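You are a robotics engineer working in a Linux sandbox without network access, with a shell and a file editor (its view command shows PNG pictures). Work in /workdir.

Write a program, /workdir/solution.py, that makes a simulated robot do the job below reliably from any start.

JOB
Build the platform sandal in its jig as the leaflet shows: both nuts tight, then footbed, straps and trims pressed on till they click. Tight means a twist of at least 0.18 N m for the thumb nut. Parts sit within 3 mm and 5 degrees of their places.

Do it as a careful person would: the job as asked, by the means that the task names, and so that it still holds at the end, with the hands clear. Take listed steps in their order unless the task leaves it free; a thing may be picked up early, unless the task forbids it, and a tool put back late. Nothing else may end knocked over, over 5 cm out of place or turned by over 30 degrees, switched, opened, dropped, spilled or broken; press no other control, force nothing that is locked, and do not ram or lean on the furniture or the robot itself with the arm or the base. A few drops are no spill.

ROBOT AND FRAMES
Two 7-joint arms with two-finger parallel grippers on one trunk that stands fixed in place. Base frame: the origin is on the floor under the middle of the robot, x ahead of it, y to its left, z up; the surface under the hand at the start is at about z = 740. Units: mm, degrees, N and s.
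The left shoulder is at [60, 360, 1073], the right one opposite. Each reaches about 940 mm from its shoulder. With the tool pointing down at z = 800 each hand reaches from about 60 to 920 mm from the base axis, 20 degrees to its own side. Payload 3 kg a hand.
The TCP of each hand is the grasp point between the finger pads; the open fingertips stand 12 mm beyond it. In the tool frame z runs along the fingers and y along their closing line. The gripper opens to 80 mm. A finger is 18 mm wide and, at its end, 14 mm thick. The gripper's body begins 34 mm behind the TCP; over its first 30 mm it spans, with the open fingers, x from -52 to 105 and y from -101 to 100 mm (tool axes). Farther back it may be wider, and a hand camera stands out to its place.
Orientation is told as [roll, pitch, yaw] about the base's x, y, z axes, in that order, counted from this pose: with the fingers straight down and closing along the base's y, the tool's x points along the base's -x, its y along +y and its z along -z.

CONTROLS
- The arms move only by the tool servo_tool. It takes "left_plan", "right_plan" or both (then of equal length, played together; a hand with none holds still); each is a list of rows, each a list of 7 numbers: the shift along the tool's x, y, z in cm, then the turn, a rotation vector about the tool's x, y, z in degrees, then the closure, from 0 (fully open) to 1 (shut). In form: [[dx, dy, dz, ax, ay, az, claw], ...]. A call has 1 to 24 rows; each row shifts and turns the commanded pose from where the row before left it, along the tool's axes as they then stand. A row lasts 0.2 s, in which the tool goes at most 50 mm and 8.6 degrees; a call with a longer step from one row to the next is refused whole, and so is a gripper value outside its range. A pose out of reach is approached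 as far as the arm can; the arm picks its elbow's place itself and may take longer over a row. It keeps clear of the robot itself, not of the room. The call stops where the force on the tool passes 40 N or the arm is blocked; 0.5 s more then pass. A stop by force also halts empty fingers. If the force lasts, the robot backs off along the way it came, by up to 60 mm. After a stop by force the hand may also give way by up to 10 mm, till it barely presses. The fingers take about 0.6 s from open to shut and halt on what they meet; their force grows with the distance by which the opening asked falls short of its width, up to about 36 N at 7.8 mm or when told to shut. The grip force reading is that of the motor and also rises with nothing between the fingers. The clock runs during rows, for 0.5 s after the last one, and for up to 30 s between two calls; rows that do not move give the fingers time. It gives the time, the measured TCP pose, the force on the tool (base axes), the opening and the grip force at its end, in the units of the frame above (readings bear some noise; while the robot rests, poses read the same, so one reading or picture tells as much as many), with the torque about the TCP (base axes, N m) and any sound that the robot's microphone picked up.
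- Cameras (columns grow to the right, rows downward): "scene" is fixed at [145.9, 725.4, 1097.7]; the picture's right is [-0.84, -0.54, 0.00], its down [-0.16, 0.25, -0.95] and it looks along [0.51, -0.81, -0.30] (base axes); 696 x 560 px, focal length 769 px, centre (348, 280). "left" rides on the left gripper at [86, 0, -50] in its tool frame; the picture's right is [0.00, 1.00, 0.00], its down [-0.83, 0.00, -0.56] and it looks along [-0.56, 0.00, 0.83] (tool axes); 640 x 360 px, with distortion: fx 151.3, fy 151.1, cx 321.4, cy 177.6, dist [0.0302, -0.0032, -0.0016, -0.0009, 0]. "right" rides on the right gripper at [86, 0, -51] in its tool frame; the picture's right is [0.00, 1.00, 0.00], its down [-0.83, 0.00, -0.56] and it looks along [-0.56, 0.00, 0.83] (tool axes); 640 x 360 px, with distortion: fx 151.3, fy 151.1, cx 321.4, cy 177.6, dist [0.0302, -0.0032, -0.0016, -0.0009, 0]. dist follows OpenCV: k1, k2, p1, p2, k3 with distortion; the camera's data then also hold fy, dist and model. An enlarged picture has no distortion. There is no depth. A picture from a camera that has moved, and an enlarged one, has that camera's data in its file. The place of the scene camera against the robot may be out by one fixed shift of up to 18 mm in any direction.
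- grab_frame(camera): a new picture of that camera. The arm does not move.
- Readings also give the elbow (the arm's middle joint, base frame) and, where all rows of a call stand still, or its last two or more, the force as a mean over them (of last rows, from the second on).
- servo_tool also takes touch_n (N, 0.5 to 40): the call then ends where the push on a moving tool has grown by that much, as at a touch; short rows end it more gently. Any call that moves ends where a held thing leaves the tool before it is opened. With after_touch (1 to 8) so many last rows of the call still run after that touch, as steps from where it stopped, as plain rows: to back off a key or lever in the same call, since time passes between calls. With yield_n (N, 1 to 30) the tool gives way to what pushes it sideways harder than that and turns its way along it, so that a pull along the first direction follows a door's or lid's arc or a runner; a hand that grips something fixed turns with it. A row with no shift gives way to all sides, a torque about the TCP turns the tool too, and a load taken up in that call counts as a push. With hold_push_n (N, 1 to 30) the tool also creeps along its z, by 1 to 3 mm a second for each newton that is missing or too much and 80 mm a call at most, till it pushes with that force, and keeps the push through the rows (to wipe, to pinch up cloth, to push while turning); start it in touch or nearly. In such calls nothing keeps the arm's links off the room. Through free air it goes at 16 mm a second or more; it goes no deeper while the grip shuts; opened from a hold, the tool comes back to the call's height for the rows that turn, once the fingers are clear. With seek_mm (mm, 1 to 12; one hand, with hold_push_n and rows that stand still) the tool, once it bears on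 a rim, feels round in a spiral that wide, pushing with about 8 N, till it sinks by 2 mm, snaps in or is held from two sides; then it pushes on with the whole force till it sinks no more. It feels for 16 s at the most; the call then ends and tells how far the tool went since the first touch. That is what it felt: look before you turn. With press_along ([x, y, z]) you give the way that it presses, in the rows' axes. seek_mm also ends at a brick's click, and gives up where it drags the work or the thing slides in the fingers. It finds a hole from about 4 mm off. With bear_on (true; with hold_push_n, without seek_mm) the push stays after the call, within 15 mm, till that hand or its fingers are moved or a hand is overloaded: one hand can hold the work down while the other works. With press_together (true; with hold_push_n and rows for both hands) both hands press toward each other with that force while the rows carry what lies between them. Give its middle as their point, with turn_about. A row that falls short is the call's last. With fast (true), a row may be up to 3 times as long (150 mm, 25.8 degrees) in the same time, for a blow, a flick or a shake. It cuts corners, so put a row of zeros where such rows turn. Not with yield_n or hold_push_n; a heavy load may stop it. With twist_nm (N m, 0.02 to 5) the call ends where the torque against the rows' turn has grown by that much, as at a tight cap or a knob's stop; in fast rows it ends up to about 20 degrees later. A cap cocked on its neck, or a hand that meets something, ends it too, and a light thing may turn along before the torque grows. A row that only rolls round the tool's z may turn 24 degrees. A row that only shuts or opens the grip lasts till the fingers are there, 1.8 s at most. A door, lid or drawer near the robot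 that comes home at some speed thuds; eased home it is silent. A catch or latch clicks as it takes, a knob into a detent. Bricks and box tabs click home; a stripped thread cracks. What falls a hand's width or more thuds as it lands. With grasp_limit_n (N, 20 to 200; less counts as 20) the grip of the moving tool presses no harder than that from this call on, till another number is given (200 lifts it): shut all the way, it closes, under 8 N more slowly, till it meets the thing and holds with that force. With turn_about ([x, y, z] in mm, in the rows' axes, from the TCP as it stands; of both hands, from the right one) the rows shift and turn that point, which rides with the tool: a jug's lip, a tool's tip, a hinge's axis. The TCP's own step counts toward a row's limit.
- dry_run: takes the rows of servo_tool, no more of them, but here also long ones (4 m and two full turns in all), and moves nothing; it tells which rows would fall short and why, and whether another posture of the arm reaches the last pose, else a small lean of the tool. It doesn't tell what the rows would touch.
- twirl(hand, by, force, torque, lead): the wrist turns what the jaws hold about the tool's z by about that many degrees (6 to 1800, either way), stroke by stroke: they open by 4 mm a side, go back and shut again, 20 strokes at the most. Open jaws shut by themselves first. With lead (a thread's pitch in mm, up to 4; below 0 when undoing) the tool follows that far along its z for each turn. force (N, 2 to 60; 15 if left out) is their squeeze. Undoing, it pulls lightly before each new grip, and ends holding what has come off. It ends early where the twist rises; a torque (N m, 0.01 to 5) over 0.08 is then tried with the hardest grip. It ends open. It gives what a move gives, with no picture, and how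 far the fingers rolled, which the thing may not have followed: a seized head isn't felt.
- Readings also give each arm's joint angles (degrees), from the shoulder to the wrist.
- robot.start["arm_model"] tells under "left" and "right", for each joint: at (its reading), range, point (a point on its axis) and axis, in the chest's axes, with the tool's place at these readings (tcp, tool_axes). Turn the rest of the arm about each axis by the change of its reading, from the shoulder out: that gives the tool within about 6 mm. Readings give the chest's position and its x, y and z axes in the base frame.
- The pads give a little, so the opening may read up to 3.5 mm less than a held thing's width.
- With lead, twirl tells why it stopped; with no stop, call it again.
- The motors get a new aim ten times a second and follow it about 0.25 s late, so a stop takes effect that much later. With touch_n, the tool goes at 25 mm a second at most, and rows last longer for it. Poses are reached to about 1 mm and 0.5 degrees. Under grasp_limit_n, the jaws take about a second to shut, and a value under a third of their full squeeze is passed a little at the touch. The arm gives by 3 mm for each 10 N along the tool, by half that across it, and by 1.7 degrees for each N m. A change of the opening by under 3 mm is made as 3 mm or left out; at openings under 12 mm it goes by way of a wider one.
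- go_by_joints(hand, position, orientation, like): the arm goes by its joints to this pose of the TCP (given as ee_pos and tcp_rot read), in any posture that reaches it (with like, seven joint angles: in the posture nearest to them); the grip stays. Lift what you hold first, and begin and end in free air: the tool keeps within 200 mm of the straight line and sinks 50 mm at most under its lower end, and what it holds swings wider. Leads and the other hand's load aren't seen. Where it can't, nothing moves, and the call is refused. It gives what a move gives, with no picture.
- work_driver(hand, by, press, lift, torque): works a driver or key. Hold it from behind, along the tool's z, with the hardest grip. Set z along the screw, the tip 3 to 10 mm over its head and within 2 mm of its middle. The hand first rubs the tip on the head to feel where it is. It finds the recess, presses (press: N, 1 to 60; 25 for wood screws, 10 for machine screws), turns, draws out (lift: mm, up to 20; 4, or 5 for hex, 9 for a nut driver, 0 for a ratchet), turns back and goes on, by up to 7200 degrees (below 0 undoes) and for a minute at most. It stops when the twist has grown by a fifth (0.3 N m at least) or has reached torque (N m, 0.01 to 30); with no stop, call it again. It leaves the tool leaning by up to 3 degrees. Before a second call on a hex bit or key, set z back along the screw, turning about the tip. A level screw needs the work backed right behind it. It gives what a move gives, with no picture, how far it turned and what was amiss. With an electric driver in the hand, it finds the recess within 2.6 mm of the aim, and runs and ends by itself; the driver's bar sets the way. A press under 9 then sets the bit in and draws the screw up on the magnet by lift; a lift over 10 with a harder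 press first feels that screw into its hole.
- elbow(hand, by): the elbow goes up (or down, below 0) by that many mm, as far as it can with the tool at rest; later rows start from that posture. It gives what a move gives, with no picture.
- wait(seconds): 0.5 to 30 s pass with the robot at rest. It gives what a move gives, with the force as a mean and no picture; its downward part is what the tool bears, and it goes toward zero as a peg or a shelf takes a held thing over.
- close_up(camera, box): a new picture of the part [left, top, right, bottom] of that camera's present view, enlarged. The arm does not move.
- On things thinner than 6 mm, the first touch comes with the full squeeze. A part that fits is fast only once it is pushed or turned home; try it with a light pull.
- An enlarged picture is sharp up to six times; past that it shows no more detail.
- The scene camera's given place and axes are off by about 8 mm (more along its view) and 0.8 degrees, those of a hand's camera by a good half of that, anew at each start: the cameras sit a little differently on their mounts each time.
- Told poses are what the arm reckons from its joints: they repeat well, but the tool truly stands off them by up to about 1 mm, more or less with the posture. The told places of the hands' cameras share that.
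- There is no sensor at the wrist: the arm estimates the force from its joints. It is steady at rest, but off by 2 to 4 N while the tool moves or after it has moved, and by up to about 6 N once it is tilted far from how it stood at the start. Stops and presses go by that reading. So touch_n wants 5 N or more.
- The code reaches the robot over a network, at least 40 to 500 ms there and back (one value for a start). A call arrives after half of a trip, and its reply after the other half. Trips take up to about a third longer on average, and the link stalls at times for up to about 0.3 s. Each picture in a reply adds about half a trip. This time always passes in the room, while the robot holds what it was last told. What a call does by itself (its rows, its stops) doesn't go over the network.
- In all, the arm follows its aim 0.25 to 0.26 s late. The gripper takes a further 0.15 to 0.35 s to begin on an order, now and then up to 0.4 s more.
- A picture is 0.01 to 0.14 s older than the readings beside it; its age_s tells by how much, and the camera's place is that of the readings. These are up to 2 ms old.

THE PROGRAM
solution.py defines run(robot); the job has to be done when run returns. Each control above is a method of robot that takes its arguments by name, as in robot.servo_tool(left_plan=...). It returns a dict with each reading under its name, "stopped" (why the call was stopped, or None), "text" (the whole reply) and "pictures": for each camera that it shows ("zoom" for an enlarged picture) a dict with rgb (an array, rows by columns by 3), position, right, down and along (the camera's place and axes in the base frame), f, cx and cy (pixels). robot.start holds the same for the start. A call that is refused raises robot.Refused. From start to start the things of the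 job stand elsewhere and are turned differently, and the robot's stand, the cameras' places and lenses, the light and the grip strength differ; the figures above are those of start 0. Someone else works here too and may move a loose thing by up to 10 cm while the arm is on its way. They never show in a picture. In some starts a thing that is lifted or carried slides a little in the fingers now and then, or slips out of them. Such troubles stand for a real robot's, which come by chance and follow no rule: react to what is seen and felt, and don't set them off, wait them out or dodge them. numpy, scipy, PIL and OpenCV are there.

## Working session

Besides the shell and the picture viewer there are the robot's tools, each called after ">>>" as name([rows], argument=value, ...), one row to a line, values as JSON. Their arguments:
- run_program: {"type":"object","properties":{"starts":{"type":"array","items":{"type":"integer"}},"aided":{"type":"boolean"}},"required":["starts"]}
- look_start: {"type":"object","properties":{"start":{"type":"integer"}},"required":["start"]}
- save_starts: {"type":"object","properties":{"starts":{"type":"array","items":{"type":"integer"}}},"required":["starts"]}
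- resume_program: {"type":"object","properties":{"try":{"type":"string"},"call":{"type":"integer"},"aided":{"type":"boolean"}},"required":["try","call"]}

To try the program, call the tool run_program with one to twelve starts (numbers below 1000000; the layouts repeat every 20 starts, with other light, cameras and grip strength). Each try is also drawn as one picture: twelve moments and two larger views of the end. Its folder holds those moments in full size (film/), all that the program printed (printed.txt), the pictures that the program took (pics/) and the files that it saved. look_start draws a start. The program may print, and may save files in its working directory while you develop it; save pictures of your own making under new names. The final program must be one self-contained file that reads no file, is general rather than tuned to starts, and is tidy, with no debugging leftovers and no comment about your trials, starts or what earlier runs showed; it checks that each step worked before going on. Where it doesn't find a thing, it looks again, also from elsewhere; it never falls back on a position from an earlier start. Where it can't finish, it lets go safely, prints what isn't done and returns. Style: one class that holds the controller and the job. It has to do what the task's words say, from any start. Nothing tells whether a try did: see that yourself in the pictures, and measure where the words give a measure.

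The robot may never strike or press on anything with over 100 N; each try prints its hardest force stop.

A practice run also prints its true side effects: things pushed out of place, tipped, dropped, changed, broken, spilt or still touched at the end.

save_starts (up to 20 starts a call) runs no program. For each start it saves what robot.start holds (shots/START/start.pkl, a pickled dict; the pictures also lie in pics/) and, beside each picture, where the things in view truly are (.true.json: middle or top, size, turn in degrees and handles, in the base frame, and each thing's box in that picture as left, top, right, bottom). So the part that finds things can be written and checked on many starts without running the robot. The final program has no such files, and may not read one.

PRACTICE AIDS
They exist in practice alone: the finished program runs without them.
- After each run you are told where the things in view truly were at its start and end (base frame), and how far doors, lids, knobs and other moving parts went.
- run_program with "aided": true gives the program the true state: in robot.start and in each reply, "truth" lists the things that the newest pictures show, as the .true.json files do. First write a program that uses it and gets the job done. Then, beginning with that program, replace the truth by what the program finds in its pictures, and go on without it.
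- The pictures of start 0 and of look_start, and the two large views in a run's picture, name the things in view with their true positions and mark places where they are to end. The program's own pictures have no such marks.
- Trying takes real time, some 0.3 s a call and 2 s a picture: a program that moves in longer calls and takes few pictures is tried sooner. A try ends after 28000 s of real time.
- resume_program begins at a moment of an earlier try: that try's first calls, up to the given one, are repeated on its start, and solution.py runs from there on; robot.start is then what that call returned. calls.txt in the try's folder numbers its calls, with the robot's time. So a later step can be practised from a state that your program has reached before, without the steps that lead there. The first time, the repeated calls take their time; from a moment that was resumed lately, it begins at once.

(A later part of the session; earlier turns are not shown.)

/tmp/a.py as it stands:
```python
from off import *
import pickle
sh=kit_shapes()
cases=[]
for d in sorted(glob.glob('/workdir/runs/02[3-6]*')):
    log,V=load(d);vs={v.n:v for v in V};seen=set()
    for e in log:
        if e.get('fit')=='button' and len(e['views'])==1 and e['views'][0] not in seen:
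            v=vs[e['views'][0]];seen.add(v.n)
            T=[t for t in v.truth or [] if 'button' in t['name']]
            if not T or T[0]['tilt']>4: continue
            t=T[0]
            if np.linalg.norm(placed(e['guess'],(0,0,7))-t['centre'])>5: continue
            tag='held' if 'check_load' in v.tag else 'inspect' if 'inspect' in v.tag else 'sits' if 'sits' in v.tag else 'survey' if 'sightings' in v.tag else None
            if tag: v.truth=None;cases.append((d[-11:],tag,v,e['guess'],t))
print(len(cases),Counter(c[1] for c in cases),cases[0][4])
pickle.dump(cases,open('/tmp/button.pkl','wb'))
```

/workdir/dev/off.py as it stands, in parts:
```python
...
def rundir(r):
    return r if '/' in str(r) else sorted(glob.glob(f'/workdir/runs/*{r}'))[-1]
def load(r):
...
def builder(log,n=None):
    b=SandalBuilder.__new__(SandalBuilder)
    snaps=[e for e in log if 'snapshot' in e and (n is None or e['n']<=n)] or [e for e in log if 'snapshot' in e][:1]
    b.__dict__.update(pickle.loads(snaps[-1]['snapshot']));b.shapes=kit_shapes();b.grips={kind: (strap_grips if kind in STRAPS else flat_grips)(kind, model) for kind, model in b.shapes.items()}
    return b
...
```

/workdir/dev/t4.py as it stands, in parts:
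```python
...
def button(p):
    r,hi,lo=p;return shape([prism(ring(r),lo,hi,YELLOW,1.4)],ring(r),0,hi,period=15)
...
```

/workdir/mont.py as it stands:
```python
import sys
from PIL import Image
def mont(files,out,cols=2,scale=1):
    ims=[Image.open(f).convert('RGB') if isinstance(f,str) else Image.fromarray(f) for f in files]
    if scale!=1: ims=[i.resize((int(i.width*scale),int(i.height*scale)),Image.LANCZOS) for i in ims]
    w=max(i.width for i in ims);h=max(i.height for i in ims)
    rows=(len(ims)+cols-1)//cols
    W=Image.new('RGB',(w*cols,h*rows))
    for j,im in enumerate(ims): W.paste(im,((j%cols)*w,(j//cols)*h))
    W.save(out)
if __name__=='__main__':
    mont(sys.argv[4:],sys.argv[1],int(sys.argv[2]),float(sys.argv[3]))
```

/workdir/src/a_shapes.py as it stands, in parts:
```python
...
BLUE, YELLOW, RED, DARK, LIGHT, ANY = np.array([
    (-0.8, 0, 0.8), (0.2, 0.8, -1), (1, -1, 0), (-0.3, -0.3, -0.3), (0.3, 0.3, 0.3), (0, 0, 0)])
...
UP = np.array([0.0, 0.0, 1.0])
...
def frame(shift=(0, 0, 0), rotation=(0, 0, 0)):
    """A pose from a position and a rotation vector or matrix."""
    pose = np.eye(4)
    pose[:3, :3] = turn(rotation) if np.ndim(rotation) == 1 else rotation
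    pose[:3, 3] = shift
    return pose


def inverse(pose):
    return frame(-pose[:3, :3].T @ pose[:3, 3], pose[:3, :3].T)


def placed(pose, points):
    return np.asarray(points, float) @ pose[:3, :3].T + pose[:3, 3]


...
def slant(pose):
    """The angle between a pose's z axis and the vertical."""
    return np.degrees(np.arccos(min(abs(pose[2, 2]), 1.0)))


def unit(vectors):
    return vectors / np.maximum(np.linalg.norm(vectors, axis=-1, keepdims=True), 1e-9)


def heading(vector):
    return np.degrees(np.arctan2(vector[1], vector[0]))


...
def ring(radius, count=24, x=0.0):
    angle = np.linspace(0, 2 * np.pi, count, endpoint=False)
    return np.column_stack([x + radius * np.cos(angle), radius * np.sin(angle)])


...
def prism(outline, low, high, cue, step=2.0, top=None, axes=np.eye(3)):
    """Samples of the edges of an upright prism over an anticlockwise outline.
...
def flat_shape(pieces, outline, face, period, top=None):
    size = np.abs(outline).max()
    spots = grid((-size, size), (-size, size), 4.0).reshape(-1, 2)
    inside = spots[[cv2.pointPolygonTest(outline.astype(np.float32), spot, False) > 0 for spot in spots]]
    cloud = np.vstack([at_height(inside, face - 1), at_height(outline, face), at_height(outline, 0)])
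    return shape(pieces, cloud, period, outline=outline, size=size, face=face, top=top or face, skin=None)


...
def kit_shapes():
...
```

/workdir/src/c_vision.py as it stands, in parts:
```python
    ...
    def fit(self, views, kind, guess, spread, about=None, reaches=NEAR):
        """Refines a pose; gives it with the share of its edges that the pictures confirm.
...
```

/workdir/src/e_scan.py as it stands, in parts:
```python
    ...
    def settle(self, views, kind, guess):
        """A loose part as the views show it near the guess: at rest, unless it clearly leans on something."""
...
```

```bash
cd /workdir/dev; cat > /tmp/b.py <<'E'
from off import *
import pickle,random
cases=pickle.load(open('/tmp/button.pkl','rb'));random.seed(1);random.shuffle(cases)
log=pickle.load(open(rundir('026_start52')+'/log.pkl','rb'));b=builder(log)
def lathe(profile,cue,crease=None):
    profile=np.array(profile,float);slopes=unit(np.diff(profile,axis=0));out=[]
    for k,((r,z),below,above) in enumerate(zip(profile[1:],slopes,slopes[1:])):
        rim=prism(ring(r,48),z,z,cue,1.4,top=ANY if k==crease else None)
        out.append(rim|{key:rim['two']*up-UP*o for key,(o,up) in (('one',above),('two',below))})
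    return out
def model(h0,top,kind,low=0.0,crease=None,R=11):
    if kind=='ell': a=np.radians([0,22,45,68,90]);prof=np.c_[R*np.cos(a),h0+(top-h0)*np.sin(a)]
    else: r=np.array([1,.8,.55,.3,0]);prof=np.c_[R*r,top-(top-h0)*r**2]
    wall=prism(ring(R),low,h0,YELLOW,1.4);keep=wall['point'][:,2]<h0-.01
    return flat_shape([{k:v[keep] for k,v in wall.items()},*lathe([(R,0),*prof],YELLOW,crease)],ring(11),10.5,15,top=14)
def ev(m,N=40):
    b.shapes['button']=m;res={}
    for tag in ('held','inspect','survey'):
        Q=[];E=[];S=[]
        for _,_,v,g,t in [c for c in cases if c[1]==tag][:N]:
            b.lens[v.hand]=v.lens
            if tag=='held':
                g=frame(placed(g,(0,0,7))-7*UP,[0,0,heading(g[:3,0])])
                p,q=b.fit([v],'button',g,(3,1,3,2,6,2),about=v.tool)
            else:
                g=frame([*g[:2,3],t['centre'][2]-7],[0,0,0])
                p,q=b.fit([v],'button',g,(4,4,.4,.1,.1,8));p2,q2=b.fit([v],'button',p,(4,4,4,20,20,10));S.append(q2-q)
            Q.append(q);E.append(placed(p,(0,0,7))-t['centre'])
            if tag=='held': S.append(slant(p))
        res[tag]=f"{tag} q {np.mean(Q):.2f} {np.percentile(Q,10):.2f} e {np.sqrt(np.mean(np.square(E)[:,:2])):.2f} z {np.mean(E,0)[2]:.1f} s {np.mean(S):.2f}"
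    return ' | '.join(res.values())
E
cat /tmp/b.py > /tmp/a.py; cat >> /tmp/a.py <<'E'
print('old',ev(kit_shapes()['button']))
for kind in ('ell','cap'):
    for h0 in (9,10,11,12):
        for cr in (None,0):
            print(kind,h0,cr,ev(model(h0,14,kind,crease=cr)),flush=True)
E
time python - < /tmp/a.py
```

```text
old held q 0.81 0.76 e 0.88 z -0.9 s 0.94 | inspect q 0.73 0.63 e 0.66 z -0.0 s 0.11 | survey q 0.66 0.56 e 1.09 z -0.0 s 0.11
ell 9 None held q 0.80 0.62 e 0.77 z -0.1 s 1.16 | inspect q 0.80 0.74 e 0.66 z 0.0 s 0.04 | survey q 0.72 0.58 e 1.01 z 0.0 s 0.06
ell 9 0 held q 0.65 0.51 e 0.71 z 0.2 s 1.32 | inspect q 0.79 0.74 e 0.70 z 0.0 s 0.08 | survey q 0.70 0.30 e 1.55 z 0.0 s 0.08
ell 10 None held q 0.82 0.66 e 0.96 z -0.6 s 1.10 | inspect q 0.83 0.78 e 0.63 z -0.0 s 0.03 | survey q 0.71 0.57 e 0.98 z 0.0 s 0.07
ell 10 0 held q 0.84 0.75 e 0.86 z -0.4 s 1.15 | inspect q 0.86 0.82 e 0.64 z -0.0 s 0.02 | survey q 0.74 0.36 e 1.38 z -0.0 s 0.06
ell 11 None held q 0.73 0.41 e 1.09 z -1.0 s 0.83 | inspect q 0.73 0.64 e 0.63 z -0.0 s 0.11 | survey q 0.67 0.55 e 1.01 z -0.0 s 0.10
ell 11 0 held q 0.72 0.55 e 1.29 z -1.4 s 1.30 | inspect q 0.78 0.71 e 0.69 z -0.0 s 0.06 | survey q 0.73 0.58 e 1.29 z -0.0 s 0.06
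ell 12 None held q 0.59 0.32 e 1.08 z -1.1 s 1.01 | inspect q 0.60 0.55 e 0.72 z -0.0 s 0.17 | survey q 0.61 0.50 e 1.19 z -0.0 s 0.10
ell 12 0 held q 0.57 0.42 e 0.95 z -1.4 s 1.37 | inspect q 0.64 0.50 e 0.87 z -0.1 s 0.10 | survey q 0.68 0.55 e 1.31 z -0.0 s 0.07
cap 9 None held q 0.65 0.50 e 0.75 z 0.3 s 1.73 | inspect q 0.70 0.61 e 0.68 z 0.0 s 0.13 | survey q 0.70 0.57 e 1.10 z 0.0 s 0.07
cap 9 0 held q 0.53 0.38 e 0.70 z 0.6 s 1.08 | inspect q 0.76 0.66 e 0.79 z 0.1 s 0.08 | survey q 0.71 0.36 e 1.68 z 0.0 s 0.06
cap 10 None held q 0.75 0.61 e 0.75 z -0.0 s 1.41 | inspect q 0.86 0.82 e 0.64 z 0.0 s 0.01 | survey q 0.72 0.57 e 1.00 z 0.0 s 0.07
cap 10 0 held q 0.77 0.68 e 0.67 z 0.3 s 0.89 | inspect q 0.88 0.83 e 0.63 z 0.0 s 0.01 | survey q 0.74 0.35 e 1.41 z -0.0 s 0.06
cap 11 None held q 0.79 0.68 e 0.98 z -0.6 s 0.97 | inspect q 0.75 0.66 e 0.62 z -0.0 s 0.10 | survey q 0.67 0.55 e 1.01 z -0.0 s 0.09
cap 11 0 held q 0.76 0.61 e 1.17 z -0.9 s 1.85 | inspect q 0.79 0.73 e 0.68 z -0.0 s 0.06 | survey q 0.73 0.58 e 1.29 z -0.0 s 0.06
cap 12 None held q 0.64 0.33 e 1.05 z -1.0 s 1.03 | inspect q 0.60 0.55 e 0.72 z -0.0 s 0.16 | survey q 0.61 0.50 e 1.19 z -0.0 s 0.10
cap 12 0 held q 0.59 0.45 e 0.93 z -1.3 s 1.26 | inspect q 0.64 0.50 e 0.87 z -0.1 s 0.11 | survey q 0.68 0.55 e 1.31 z -0.0 s 0.07
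real	0m22.284s
user	0m20.871s
sys	0m1.032s
```

```bash
cd /workdir/dev; cat /tmp/b.py > /tmp/a.py; cat >> /tmp/a.py <<'E'
def model2(prof,low=0,crease=None):
    R,h0=prof[0]
    wall=prism(ring(R),low,h0,YELLOW,1.4);keep=wall['point'][:,2]<h0-.01
    return flat_shape([{k:v[keep] for k,v in wall.items()},*lathe([(R,0),*prof],YELLOW,crease)],ring(11),10.5,15,top=14)
for name,prof in (('sph',[(11,10),(9,11.4),(6.5,12.7),(3.5,13.65),(0,14)]),('mid',[(11,10),(9.5,11.6),(7,12.9),(3.5,13.8),(0,14)]),('mid2',[(11,10),(8.5,12.2),(5,13.5),(0,14)]),('mid3',[(11,10),(9,12),(5,13.6),(0,14)]),('mid4',[(11,10),(8,12.5),(0,14)]),('mid5',[(11,10),(7,13),(0,14)])):
    for low in (0,0.4):
        for cr in (None,0):
            print(name,low,cr,ev(model2(prof,low,cr),70),flush=True)
E
time python - < /tmp/a.py
```

```text
sph 0 None held q 0.75 0.62 e 0.76 z -0.0 s 1.40 | inspect q 0.86 0.82 e 0.65 z 0.0 s 0.01 | survey q 0.72 0.58 e 0.97 z 0.0 s 0.06
sph 0 0 held q 0.77 0.67 e 0.69 z 0.3 s 0.91 | inspect q 0.88 0.84 e 0.64 z 0.0 s 0.01 | survey q 0.74 0.42 e 1.38 z -0.0 s 0.06
sph 0.4 None held q 0.70 0.54 e 0.71 z -0.1 s 1.73 | inspect q 0.84 0.79 e 0.63 z 0.0 s 0.03 | survey q 0.72 0.58 e 0.93 z 0.0 s 0.06
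sph 0.4 0 held q 0.69 0.55 e 0.69 z 0.3 s 0.81 | inspect q 0.87 0.83 e 0.63 z 0.0 s 0.02 | survey q 0.74 0.44 e 1.36 z -0.0 s 0.06
mid 0 None held q 0.84 0.64 e 0.82 z -0.2 s 1.24 | inspect q 0.86 0.82 e 0.65 z 0.0 s 0.01 | survey q 0.72 0.58 e 0.97 z 0.0 s 0.06
mid 0 0 held q 0.83 0.71 e 0.72 z 0.0 s 0.99 | inspect q 0.88 0.84 e 0.64 z 0.0 s 0.01 | survey q 0.74 0.42 e 1.38 z -0.0 s 0.06
mid 0.4 None held q 0.81 0.66 e 0.68 z -0.2 s 1.54 | inspect q 0.85 0.79 e 0.63 z 0.0 s 0.02 | survey q 0.72 0.58 e 0.93 z 0.0 s 0.06
mid 0.4 0 held q 0.77 0.64 e 0.66 z 0.2 s 1.21 | inspect q 0.87 0.83 e 0.63 z 0.0 s 0.02 | survey q 0.74 0.44 e 1.36 z -0.0 s 0.06
mid2 0 None held q 0.84 0.61 e 0.79 z -0.1 s 1.18 | inspect q 0.86 0.82 e 0.65 z 0.0 s 0.01 | survey q 0.72 0.58 e 0.97 z 0.0 s 0.06
mid2 0 0 held q 0.84 0.73 e 0.71 z 0.1 s 1.05 | inspect q 0.88 0.84 e 0.64 z 0.0 s 0.01 | survey q 0.74 0.42 e 1.38 z -0.0 s 0.06
mid2 0.4 None held q 0.79 0.62 e 0.70 z -0.1 s 1.35 | inspect q 0.84 0.79 e 0.63 z 0.0 s 0.03 | survey q 0.72 0.58 e 0.93 z 0.0 s 0.06
mid2 0.4 0 held q 0.77 0.62 e 0.67 z 0.2 s 1.19 | inspect q 0.87 0.83 e 0.63 z 0.0 s 0.02 | survey q 0.74 0.44 e 1.36 z -0.0 s 0.06
mid3 0 None held q 0.85 0.61 e 0.82 z -0.2 s 1.21 | inspect q 0.86 0.82 e 0.65 z 0.0 s 0.01 | survey q 0.72 0.58 e 0.97 z 0.0 s 0.06
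mid3 0 0 held q 0.85 0.71 e 0.72 z 0.0 s 1.00 | inspect q 0.88 0.84 e 0.64 z 0.0 s 0.01 | survey q 0.74 0.42 e 1.38 z -0.0 s 0.06
mid3 0.4 None held q 0.82 0.63 e 0.68 z -0.2 s 1.40 | inspect q 0.84 0.80 e 0.63 z 0.0 s 0.03 | survey q 0.72 0.58 e 0.93 z 0.0 s 0.06
mid3 0.4 0 held q 0.78 0.62 e 0.66 z 0.2 s 1.21 | inspect q 0.87 0.83 e 0.63 z 0.0 s 0.02 | survey q 0.74 0.44 e 1.36 z -0.0 s 0.06
mid4 0 None held q 0.83 0.61 e 0.78 z -0.1 s 1.13 | inspect q 0.86 0.82 e 0.65 z 0.0 s 0.01 | survey q 0.72 0.58 e 0.97 z 0.0 s 0.06
mid4 0 0 held q 0.84 0.74 e 0.70 z 0.1 s 1.03 | inspect q 0.88 0.84 e 0.64 z 0.0 s 0.01 | survey q 0.74 0.42 e 1.38 z -0.0 s 0.06
mid4 0.4 None held q 0.78 0.57 e 0.71 z -0.1 s 1.24 | inspect q 0.84 0.79 e 0.63 z 0.0 s 0.03 | survey q 0.72 0.58 e 0.93 z 0.0 s 0.06
mid4 0.4 0 held q 0.76 0.62 e 0.67 z 0.2 s 1.22 | inspect q 0.87 0.83 e 0.63 z 0.0 s 0.02 | survey q 0.74 0.44 e 1.36 z -0.0 s 0.06
mid5 0 None held q 0.80 0.63 e 0.77 z -0.1 s 1.05 | inspect q 0.86 0.82 e 0.65 z 0.0 s 0.01 | survey q 0.72 0.58 e 0.97 z 0.0 s 0.06
mid5 0 0 held q 0.82 0.72 e 0.68 z 0.2 s 0.96 | inspect q 0.88 0.84 e 0.64 z 0.0 s 0.01 | survey q 0.74 0.42 e 1.38 z -0.0 s 0.06
mid5 0.4 None held q 0.75 0.55 e 0.71 z -0.1 s 1.28 | inspect q 0.84 0.79 e 0.63 z 0.0 s 0.03 | survey q 0.72 0.58 e 0.93 z 0.0 s 0.06
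mid5 0.4 0 held q 0.74 0.62 e 0.66 z 0.3 s 1.11 | inspect q 0.87 0.83 e 0.63 z 0.0 s 0.02 | survey q 0.74 0.44 e 1.36 z -0.0 s 0.06
real	0m48.525s
user	0m46.552s
sys	0m1.561s
```

```bash
cd /workdir/dev; cat /tmp/b.py > /tmp/a.py; cat >> /tmp/a.py <<'E'
def model3(variant):
    prof=[(11,10),(8.3,12.4),(0,14)]
    wall=prism(ring(11),0,10,YELLOW,1.4);keep=wall['point'][:,2]<9.99
    P=[{k:v[keep] for k,v in wall.items()},*lathe([(11,0),*prof],YELLOW,0 if variant in ('any','yel') else None)]
    if variant=='yel': P[1]['cue']=P[1]['cue']*0+YELLOW
    if variant=='two': P.append(lathe([(11,0),*prof],YELLOW,0)[0])
    return flat_shape(P,ring(11),10.5,15,top=14)
def full(m):
    b.shapes['button']=m;out=[]
    S=[];Q=[];alt=0
    for _,_,v,g,t in [c for c in cases if c[1]=='held']:
        b.lens[v.hand]=v.lens
        g=frame(placed(g,(0,0,7))-7*UP,[0,0,heading(g[:3,0])]);lp=inverse(v.tool)@g
        def tried(x=0,z=0,pitch=0): return b.fit([v],'button',v.tool@frame((x,0,z),(0,pitch,0))@lp,(3,1,3,2,6,2),about=v.tool)
        p,q=tried()
        if q<0.76:
            p2,q2=max(itertools.starmap(tried,itertools.product((-6,0,6),(0,6),(-12,0,12))),key=lambda o:o[1])
            if q2>q+0.05: p,q=p2,q2;alt+=1
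        S.append(slant(p));Q.append(q)
    out.append(f'held q {np.mean(Q):.2f} alt {alt} slant {np.sort(S)[-6:]}')
    for tag in ('inspect','survey'):
        Q=[];E=[];S=[]
        for _,_,v,g,t in [c for c in cases if c[1]==tag][:150]:
            b.lens[v.hand]=v.lens
            p=b.settle([v],'button',frame([*g[:2,3],t['centre'][2]-7]))
            Q.append(p.quality);E.append(np.linalg.norm((placed(p.pose,(0,0,7))-t['centre'])[:2]));S.append(slant(p.pose))
        out.append(f'{tag} q {np.mean(Q):.2f} {np.percentile(Q,5):.2f} e {np.percentile(E,[50,95])} lean {np.mean(np.array(S)>1):.2f}')
    return ' | '.join(out)
print('old',full(kit_shapes()['button']))
for k in ('none','any','yel','two'): print(k,full(model3(k)),flush=True)
E
time python - < /tmp/a.py
```

```text
old held q 0.82 alt 4 slant [ 2.1  2.4  2.6  9.6 10.7 12.1] | inspect q 0.75 0.67 e [0.8 1.7] lean 0.47 | survey q 0.68 0.53 e [1.2 2.5] lean 0.22
none held q 0.88 alt 11 slant [11.  11.3 11.3 11.4 11.8 11.9] | inspect q 0.86 0.78 e [0.8 1.6] lean 0.00 | survey q 0.75 0.60 e [1.  2.3] lean 0.09
any held q 0.86 alt 4 slant [ 3.5  3.8  4.8  8.6 10.4 11.5] | inspect q 0.88 0.82 e [0.8 1.6] lean 0.00 | survey q 0.79 0.66 e [1.  2.3] lean 0.07
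yel held q 0.84 alt 5 slant [ 4.4  6.9  7.9 10.6 10.6 11.4] | inspect q 0.88 0.81 e [0.8 1.6] lean 0.00 | survey q 0.80 0.66 e [1.  2.3] lean 0.07
two held q 0.85 alt 6 slant [ 3.7  4.8  8.6 10.3 11.4 11.9] | inspect q 0.89 0.83 e [0.8 1.6] lean 0.00 | survey q 0.83 0.70 e [1.  2.2] lean 0.01
real	0m36.251s
user	0m33.915s
sys	0m2.324s
```

```bash
cd /workdir; wc -l src/*.py dev/*.py; cat dev/build.sh; cat dev/full.py; cat src/a_shapes.py
```

```text
   340 src/a_shapes.py
   159 src/b_robot.py
   175 src/c_vision.py
    70 src/d_find.py
   205 src/e_scan.py
   219 src/f_plan.py
   361 src/g_job.py
    64 dev/base0.py
    14 dev/bias.py
    19 dev/cal1.py
    15 dev/drageval.py
    27 dev/drops.py
    23 dev/env.py
    41 dev/exp1.py
    57 dev/fake.py
    45 dev/fitstrap.py
     7 dev/full.py
    17 dev/hb.py
    15 dev/hops.py
    46 dev/off.py
    12 dev/posture.py
    18 dev/res.py
    26 dev/settleeval.py
     8 dev/shp.py
    48 dev/shp2.py
    20 dev/shp3.py
    14 dev/shp4.py
    11 dev/sil.py
    17 dev/soles.py
    23 dev/strapeval.py
    16 dev/strapmc.py
     4 dev/sub.py
     7 dev/t1.py
    23 dev/t2.py
    18 dev/t3.py
    40 dev/t4.py
    16 dev/tr.py
    40 dev/vt.py
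    18 dev/why.py
    68 dev/wrap.py
  2366 total
#!/bin/bash
# build.sh [experiment.py]  -> solution.py with the dev wrapper
cd /workdir
cat src/a_shapes.py src/[b-z]_*.py dev/wrap.py $1 > solution.py && python -m py_compile solution.py && wc -l solution.py

def run(robot):
    b = Dev(robot)
    try:
        b.build()
    finally:
        b.dump()
"""Builds the platform sandal of the leaflet with two arms and their hand cameras.

Units are mm, degrees and N.  A pose is a 4 x 4 matrix in the base frame.  A part's own frame has
its origin in the middle of its underside and z up; a sole's x points to its toe.
"""
import itertools
from collections import Counter, namedtuple
from types import SimpleNamespace

import cv2
import numpy as np
from scipy import ndimage
from scipy.interpolate import CubicSpline
from scipy.spatial.transform import Rotation

# The kit.
SOLE_HALF = [(-112, 0), (-110.4, 10), (-104.7, 20), (-96, 27.1), (-84, 30.9), (-72, 31), (-54, 29.4),
             (-30, 28), (-6, 29.7), (12, 32.6), (30, 37), (45, 40.2), (60, 41.1), (78, 39.2),
             (90, 34.7), (102, 24.9), (108.3, 15.5), (112, 0)]
OUTSOLE, LAYER, FOOTBED, NUT = 8.0, 12.0, 16.0, 10.0        # thicknesses
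STUDS, STUD_TOP, PITCH = (22.0, -82.0), 78.0, 1.25
TIGHT = 0.28        # N m: a reading that proves a nut tight, with room for the reading's error
STRAPS = {      # where its slots lie, the height to hold it at, and half of its middle line
    "toe strap": SimpleNamespace(slot=60.0, hold=23.5, half=[
        (33.5, 0), (33.5, 8.3), (33, 17.9), (30.4, 29.4), (23.3, 40.3), (11.9, 46.7), (0, 48.3)]),
    "instep strap": SimpleNamespace(slot=-30.0, hold=50.0, half=[
        (21, 0), (21, 7.8), (22.5, 26.1), (25.5, 46.1), (24.9, 60.1), (16, 70.9), (0, 74.5)])}
# Where a sole can be gripped, with its width there and the room to leave; and where it can be touched to drag it.
SOLE_GRIPS = ((-30, 57, 17), (-22, 57, 17), (-38, 57, 17), (-6, 61, 12), (-56, 60, 12), (-78, 62, 12))
SOLE_SPOTS = tuple(itertools.product((5, -45, 50), (0, 16, -16)))
SOLES = ("outsole", "blue layer", "yellow layer", "footbed")
TRIMS = ("daisy", "button")
PLATE = 1.0         # how far the rim of the plate round a strap's stud shows above the seat of its trim

# The workplace, in the outsole's axes: the board, and boxes for the jig's blocks and what lies beside the board.
BOARD_X, BOARD_Y, BOARD = (-450, 450), (-75, 225), 10.0
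FIXTURES = [((-124, -15, 0), (-112, 15, 6)), ((112, -15, 0), (124, 15, 6)),
            ((-92, 32, 0), (-68, 44, 6)), ((-92, -44, 0), (-68, -32, 6)),
            ((44, 41, 0), (68, 53, 6)), ((44, -53, 0), (68, -41, 6)),
            ((478, -160, -10), (640, 320, 85)), ((-640, -160, -10), (-510, 320, 48))]
SPARE_SPOTS = [(x, y, 0) for x in (215, 300) for y in (-15, 75, 165)] + [(x, -170, -BOARD) for x in (110, 220, 330)]
LEAFLET = ((-212, 247, -10), (212, 382, 260))       # it leans from one corner to the other

# The leaflet's steps: a part, how it is fixed, the x and z of its seat on the outsole, how far above
# the seat it meets what guides it there, and by how much it must sink from that to be in the guide.
Step = namedtuple("Step", "kind fixing x z rise sink")
STEPS = [*(Step(f"{colour} layer", "stack", 0, 8 + 12 * index, 70 - 12 * index, 4.5)
           for index, colour in enumerate(("blue", "yellow", "blue", "yellow", "blue"))),
         *(Step("nut", "screw", x, 68, 11, 1.4) for x in STUDS), Step("footbed", "click", 0, 69, 9, 3.5),
         Step("toe strap", "click", 60, 75.5, 10.5, 3.5), Step("instep strap", "click", -30, 75.5, 10.5, 3.5),
         Step("daisy", "click", 60, 127.5, 5.5, 2.2), Step("button", "click", -30, 153.5, 5.5, 2.2)]

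# Colour cues: weights of log red, green and blue that fall from a part to its surroundings.
BLUE, YELLOW, RED, DARK, LIGHT, ANY = np.array([
    (-0.8, 0, 0.8), (0.2, 0.8, -1), (1, -1, 0), (-0.3, -0.3, -0.3), (0.3, 0.3, 0.3), (0, 0, 0)])
# What a part's middle looks like: for each cue, the values at which the part is ruled out and likely.
COLOURS = {"outsole": [(DARK, 0.3, 0.6), (BLUE, 0.6, 0.3)],
           "blue layer": [(BLUE, 0.2, 0.5)], "yellow layer": [(YELLOW, 0.1, 0.3)],
           "footbed": [(BLUE, 0.3, 0.1), (YELLOW, 0.6, 0.35), (DARK, 0.9, 0.6)],
           **dict.fromkeys(("nut", *TRIMS), [(YELLOW, 0.05, 0.3), (RED, 0.7, 0.45)])}
# How far (pixels) an edge is sought in each round of a fit that starts near its goal, or far from it.
NEAR, FAR = (12, 8, 5, 3, 2), (24, 16, 12, 8, 8, 5, 3, 2)
# How a strap can rest (a rotation vector), and after what turn it then looks the same again.
STRAP_RESTS = (((0, 90, 0), 360), ((0, 0, 0), 180), ((95, 0, 0), 360), ((135, 0, 0), 360))

# The robot.  A box is its low and its high corner; those of the palm are in the tool frame.
SIDES = {"left": 1, "right": -1}
PALM = [((-24, -101, -60), (24, 101, -34)), ((-32, -101, -108), (32, 101, -60)), ((-52, -24, -100), (-24, 24, -46)),
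        ((32, -10, -108), (90, 10, -65)), ((72, -18, -90), (116, 18, -41)), ((-58, -101, -260), (90, 101, -108))]
WRIST, WRIST_SWEEP, WRIST_RADIUS = 207.0, 140.0, 52.0       # its rounded links sweep a disc behind the tool
TIP = 12.0          # how far the fingers reach beyond the tool's point
GIVE = 0.3          # mm by which the arm gives along the tool for each newton
UPPER_ARM, FOREARM, WRIST_OFFSET = 327.0, 393.0, 88.0
PARK = (560, 160, 15)       # from the left shoulder
UPRIGHT = [-15, 5, 0, 110, 0, 65, -15]      # about an arm's joint angles there, with the elbow up
TABLE = 740.0
TRIES, ALIKE = 12, 4    # how many tries a step gets, and how many of them may fail in the same way, slips aside
# Yaw, lean, sway and distance of the views in which a hand's camera is checked.
CALIBRATION_VIEWS = ((170, 22, 0, 280), (175, 32, -15, 180), (130, 5, 18, 200), (85, 25, -20, 170),
                     (45, 5, 15, 250), (-5, 5, -10, 180), (-60, 20, 0, 210))
# The spots over which a hand surveys its half of the board; each new survey takes the next three.
SURVEY_SPOTS = (((290, 70), (50, 70), (200, -140)), ((380, 110), (150, 130), (300, -120)),
                ((330, 40), (100, 100), (120, -180)))
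# A spiral of sideways shifts at which a part is offered to its guide, one after the other.
HOPS = [0.65 * np.sqrt(k % 16) * np.array([np.cos(2.4 * k), np.sin(2.4 * k), 0]) for k in range(48)]

UP = np.array([0.0, 0.0, 1.0])
DOWN = np.diag([-1.0, 1.0, -1.0])
CORNERS = np.array(list(itertools.product((0, 1), repeat=3)))


def turn(vector):
    """The rotation matrix of a rotation vector in degrees."""
    return Rotation.from_rotvec(vector, degrees=True).as_matrix()


def rotvec(matrix):
    return Rotation.from_matrix(matrix[:3, :3]).as_rotvec(degrees=True)


def frame(shift=(0, 0, 0), rotation=(0, 0, 0)):
    """A pose from a position and a rotation vector or matrix."""
    pose = np.eye(4)
    pose[:3, :3] = turn(rotation) if np.ndim(rotation) == 1 else rotation
    pose[:3, 3] = shift
    return pose


def inverse(pose):
    return frame(-pose[:3, :3].T @ pose[:3, 3], pose[:3, :3].T)


def placed(pose, points):
    return np.asarray(points, float) @ pose[:3, :3].T + pose[:3, 3]


def raised(pose, height):
    return frame(pose[:3, 3] + height * UP, pose[:3, :3])


def backed(tool, distance):
    return frame(tool[:3, 3] - distance * tool[:3, 2], tool[:3, :3])


def apart(a, b):
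    """The distance and the angle between two poses."""
    return np.linalg.norm(a[:3, 3] - b[:3, 3]), np.linalg.norm(rotvec(inverse(a) @ b))


def slant(pose):
    """The angle between a pose's z axis and the vertical."""
    return np.degrees(np.arccos(min(abs(pose[2, 2]), 1.0)))


def unit(vectors):
    return vectors / np.maximum(np.linalg.norm(vectors, axis=-1, keepdims=True), 1e-9)


def heading(vector):
    return np.degrees(np.arctan2(vector[1], vector[0]))


def corners(box):
    return np.asarray(box, float)[CORNERS, (0, 1, 2)]


def best_first(options):
    return sorted((option for option in options if np.isfinite(option.cost)), key=lambda option: option.cost)


def likeness(kind, colours):
    """How well log colours suit a part, from 0 to 1."""
    return np.prod([np.clip((colours @ cue - low) / (high - low), 0, 1) for cue, low, high in COLOURS[kind]], axis=0)


def hand_boxes(gap):
    """The hand with its fingers `gap` apart."""
    fingers = [np.sort([(-wide, side * gap / 2, back), (wide, side * (gap / 2 + thick), front)], axis=0)
               for side in (1, -1) for wide, thick, back, front in ((9, 14, -10, TIP), (11, 30, -34, -10))]
    return np.array(fingers + PALM, float)


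def spaced(line, step):
    """Evenly spaced points along an open polyline."""
    way = np.r_[0, np.cumsum(np.linalg.norm(np.diff(line, axis=0), axis=1))]
    at = np.linspace(0, way[-1], int(way[-1] / step) + 2)
    return np.column_stack([np.interp(at, way, column) for column in line.T])


def smooth(knots, step, ends="not-a-knot"):
    """Evenly spaced points on the spline through the knots."""
    way = np.r_[0, np.cumsum(np.linalg.norm(np.diff(knots, axis=0), axis=1))]
    return spaced(CubicSpline(way, knots, bc_type=ends)(np.linspace(0, way[-1], 600)), step)


def ring(radius, count=24, x=0.0):
    angle = np.linspace(0, 2 * np.pi, count, endpoint=False)
    return np.column_stack([x + radius * np.cos(angle), radius * np.sin(angle)])


def oblong(x0, x1, y0, y1):
    return np.array([(x0, y0), (x1, y0), (x1, y1), (x0, y1)], float)


def grid(x, y, cell):
    return np.dstack(np.meshgrid(np.arange(*x, cell), np.arange(*y, cell), indexing="ij"))


def at_height(points, z):
    return np.concatenate([points, np.broadcast_to(z, points.shape[:-1])[..., None]], axis=-1)


def prism(outline, low, high, cue, step=2.0, top=None, axes=np.eye(3)):
    """Samples of the edges of an upright prism over an anticlockwise outline.

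    A sample has a point, a tangent, the normals of its two faces and a colour cue.  It shows where
    just one of the faces is in sight; a crease (the upper rim, if `top` gives its cue) shows always.
    """
    ahead = np.roll(outline, -1, axis=0)
    tangents = at_height(unit(ahead - outline), 0)
    walls = np.cross(tangents, UP)
    rows = []
    for a, b, tangent, wall, before in zip(outline, ahead, tangents, walls, np.roll(walls, 1, axis=0)):
        count = max(1, round(np.linalg.norm(b - a) / step))
        for point in a + (b - a) * (np.arange(count)[:, None] + 0.5) / count:
            rows.append([[*point, high], tangent, UP, wall, cue if top is None else top, top is not None])
            if low < high:
                rows.append([[*point, low], tangent, -UP, wall, cue, False])
        for z in np.arange(low + step / 2, high, step):
            rows.append([[*a, z], UP, before, wall, cue, False])
    point, tangent, one, two, cues, crease = (np.array(column) for column in zip(*rows))
    return dict(point=point @ axes, tangent=tangent @ axes, one=one @ axes, two=two @ axes, cue=cues,
                crease=crease)


def opening(outline, z, cue):
    """The rim of a hole or slot."""
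    return prism(outline[::-1], z, z, cue, 1.0, top=cue)


def shape(pieces, cloud, period, **more):
    """A part: its edges, a cloud of points on it, and the turn after which it fits its seat again."""
    edges = {key: np.concatenate([piece[key] for piece in pieces]) for key in pieces[0]}
    box = np.array([cloud.min(axis=0), cloud.max(axis=0)])
    return SimpleNamespace(**edges, cloud=cloud, box=box, middle=box.mean(axis=0), period=period, **more)


def flat_shape(pieces, outline, face, period, top=None):
    size = np.abs(outline).max()
    spots = grid((-size, size), (-size, size), 4.0).reshape(-1, 2)
    inside = spots[[cv2.pointPolygonTest(outline.astype(np.float32), spot, False) > 0 for spot in spots]]
    cloud = np.vstack([at_height(inside, face - 1), at_height(outline, face), at_height(outline, 0)])
    return shape(pieces, cloud, period, outline=outline, size=size, face=face, top=top or face, skin=None)


def strap_shape(half):
    """An arch 25 wide (x) and 3 thick, with a tab at each foot and a stud on its crown."""
    half = np.array(half, float)
    line = smooth(np.vstack([half[1:], half[-2:0:-1] * (-1, 1)]), 2.5, ((1, (0, 1)), (1, (0, -1))))
    normal = unit(np.gradient(line, axis=0))[:, ::-1] * (1, -1)
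    axes = np.array([(0, 1, 0), (0, 0, 1), (1, 0, 0)], float)
    outer, inner, crown = line + 1.5 * normal, line - 1.5 * normal, half[-1, 1]
    pieces = [prism(np.vstack([outer, inner[::-1]]), -12.5, 12.5, RED, axes=axes),
              prism(ring(8.3), crown + 2.5, crown + 2.5, -RED, top=-RED)]
    cells = [(np.array([outer[i], outer[i + 1], inner[i + 1], inner[i]]), 12.5) for i in range(len(line) - 1)]
    for foot in (half[0, 0], -half[0, 0]):
        tab = oblong(foot - 1.5, foot + 1.5, 0, half[1, 1])
        pieces.append(prism(tab, -10, 10, RED, 1.0, axes=axes))
        cells.append((tab, 10))
    skin = np.array([np.vstack([at_height(cell, -w), at_height(cell, w)]) @ axes for cell, w in cells])
    outside = spaced(np.vstack([(outer[0, 0], 0), outer, (outer[-1, 0], 0)]), 3.0)
    cloud = np.vstack([at_height(outside, w) @ axes for w in np.linspace(-12.5, 12.5, 5)]
                      + [at_height(inner, w) @ axes for w in (-12.5, 12.5)] + [at_height(ring(3, 6), crown + 9)])
    return shape(pieces, cloud, 180, top=crown + 9, skin=skin,
                 line=at_height(line, 0) @ axes, normal=at_height(normal, 0) @ axes)


def kit_shapes():
    half = np.array(SOLE_HALF, float)
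    sole = smooth(np.vstack([half * (1, -1), half[-2::-1]]), 3.0, "periodic")[:-1]
    holes = [opening(ring(4.6, 28, x), LAYER, ANY) for x in STUDS]
    slots = [opening(oblong(s.slot - 10.6, s.slot + 10.6, y - 2.4, y + 2.4), FOOTBED, LIGHT)
             for s in STRAPS.values() for y in (s.half[0][0], -s.half[0][0])]
    petal = smooth(np.array([(12, -5), (15.7, -4.4), (18.3, -2.2), (19, 0), (18.3, 2.2), (15.7, 4.4), (12, 5)]), 1.5)
    petals = np.vstack([petal[:-1] @ turn([0, 0, angle])[:2, :2].T for angle in range(0, 360, 45)])
    nut, button, plate = ring(13, 12), ring(11), ring(8.3, 32)
    return {
        "outsole": flat_shape([prism(sole, 0, OUTSOLE, DARK, 3)], sole, OUTSOLE, 360),
        "blue layer": flat_shape([prism(sole, 0, LAYER, BLUE, 3), *holes], sole, LAYER, 360),
        "yellow layer": flat_shape([prism(sole, 0, LAYER, YELLOW, 3), *holes], sole, LAYER, 360),
        "footbed": flat_shape([prism(sole, 0, FOOTBED, RED, 3, top=ANY), *slots], sole, FOOTBED, 360),
        "nut": flat_shape([prism(nut, 0, NUT, YELLOW, 1, top=ANY), opening(ring(4.3), NUT, LIGHT)], nut, NUT, 30),
        "daisy": flat_shape([prism(petals, 8.9, 13.8, ANY, 1.5, top=ANY), prism(ring(6), 13.8, 16, YELLOW, 1.5)],
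                            petals, 13.8, 45, top=16),
        "button": flat_shape([prism(button, 0.5, 11.5, YELLOW, 1.4)], button, 10.5, 15, top=14),
        "plate": flat_shape([prism(plate, 0, 0, -RED, top=-RED)], plate, 0, 360),
        **{kind: strap_shape(strap.half) for kind, strap in STRAPS.items()}}


def grip(point, closing, approach, width, spare=12.0, final=False):
    """A way to hold a part: the tool's pose in the part's frame, and whether it will do for fitting it."""
    rotation = np.column_stack([np.cross(closing, approach), closing, approach])
    return SimpleNamespace(pose=frame(point, rotation), width=width, gap=min(width + spare, 80.0), final=final)


def flat_grips(kind, model):
    """Across a sole, best at its waist, or round a small part, with the fingertips just off the ground."""
    sole = kind in SOLES
    lift = {"daisy": 3.5, "footbed": 3.0}.get(kind, 1.7)
    places = SOLE_GRIPS if sole else [(0, 2 * model.size, 12)]
    grips = []
    for (x, width, spare), yaw, pitch in itertools.product(places, range(0, 360, 180 if sole else 15),
                                                           (0, 15, -15, 24, -24, 36, -36)):
        closing = turn([0, 0, yaw])[:, 1 if sole else 0]
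        approach = turn(pitch * closing) @ -UP
        point = (x, 0, lift - TIP * approach[2] + 9 * np.linalg.norm(approach[:2]))
        fitting = abs(x + 30) < 10 if sole else yaw % model.period == 0
        grips.append(grip(point, closing, approach, width, spare, final=fitting and not pitch))
    return grips


def strap_grips(kind, model):
    """Across both legs; and, only to move the strap, by its wall or across its band."""
    x, y, _ = np.eye(3)
    bends = list(zip(model.line, model.normal))[2:-2]
    walls = [(point, normal, 3, 11) for point, normal in bends[::3] if abs(point[1]) > 17]
    walls.append(((model.line[:, 2].max() + 3.75) * UP, UP, 10.5, 5.5))     # over its stud
    grips = []
    for side in (1, -1):
        for angle, way in itertools.product((0, 15, 25, 30, 35, 40, 45, 50, 60, 75, 90, 105, 120), (1, -1)):
            approach = turn(way * angle * y) @ -UP
            grips.append(grip(STRAPS[kind].hold * UP - 5.5 * approach, side * y, approach, 2 * model.box[1, 1],
                              final=angle <= 50))
        for (point, normal), angle in itertools.product(bends[1::4], (0, 13, -13, 24, -24, 35, -35)):
            grips.append(grip(point, side * x, turn(angle * x) @ -normal, 25))
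        for (point, normal, width, short), way, angle in itertools.product(
                walls, (x, -x), (0, 12, -12, 20, -20, 27, -27, 34, -34, 42, -42)):
            approach = turn(angle * normal) @ way
            grips.append(grip(point - short * approach, side * normal, approach, width, 22))
    return grips


def drag_grips(kind, model, spot):
    """The fingertips on top of a flat part: apart on a sole, and together on a small part."""
    sole = kind in SOLES
    grips = []
    for yaw, roll in itertools.product(range(0, 360, 180 if sole else 30), (0, 12, -12, 24, -24, 36, -36)):
        closing = turn([0, 0, yaw])[:, 0]
        approach = turn(roll * closing) @ -UP
        point = np.array([*spot, model.top + 0.5 + 9 * np.linalg.norm(approach[:2])]) - TIP * approach
        grips.append(grip(point, closing, approach, 72 * sole, 0))
    return grips


def plan_gaps(cloud, solids, shifts):
    """Seen from above, how far a cloud keeps from each solid at each of its shifts; below zero they overlap."""
    ways = ring(1, 72).T
    fronts = np.array([(solid[:, :2] @ ways).max(axis=0) for solid in solids])
    backs = (cloud[:, :2] @ ways).min(axis=0) + shifts[:, :2] @ ways
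    return (backs[:, None] - fronts).max(axis=2)
```

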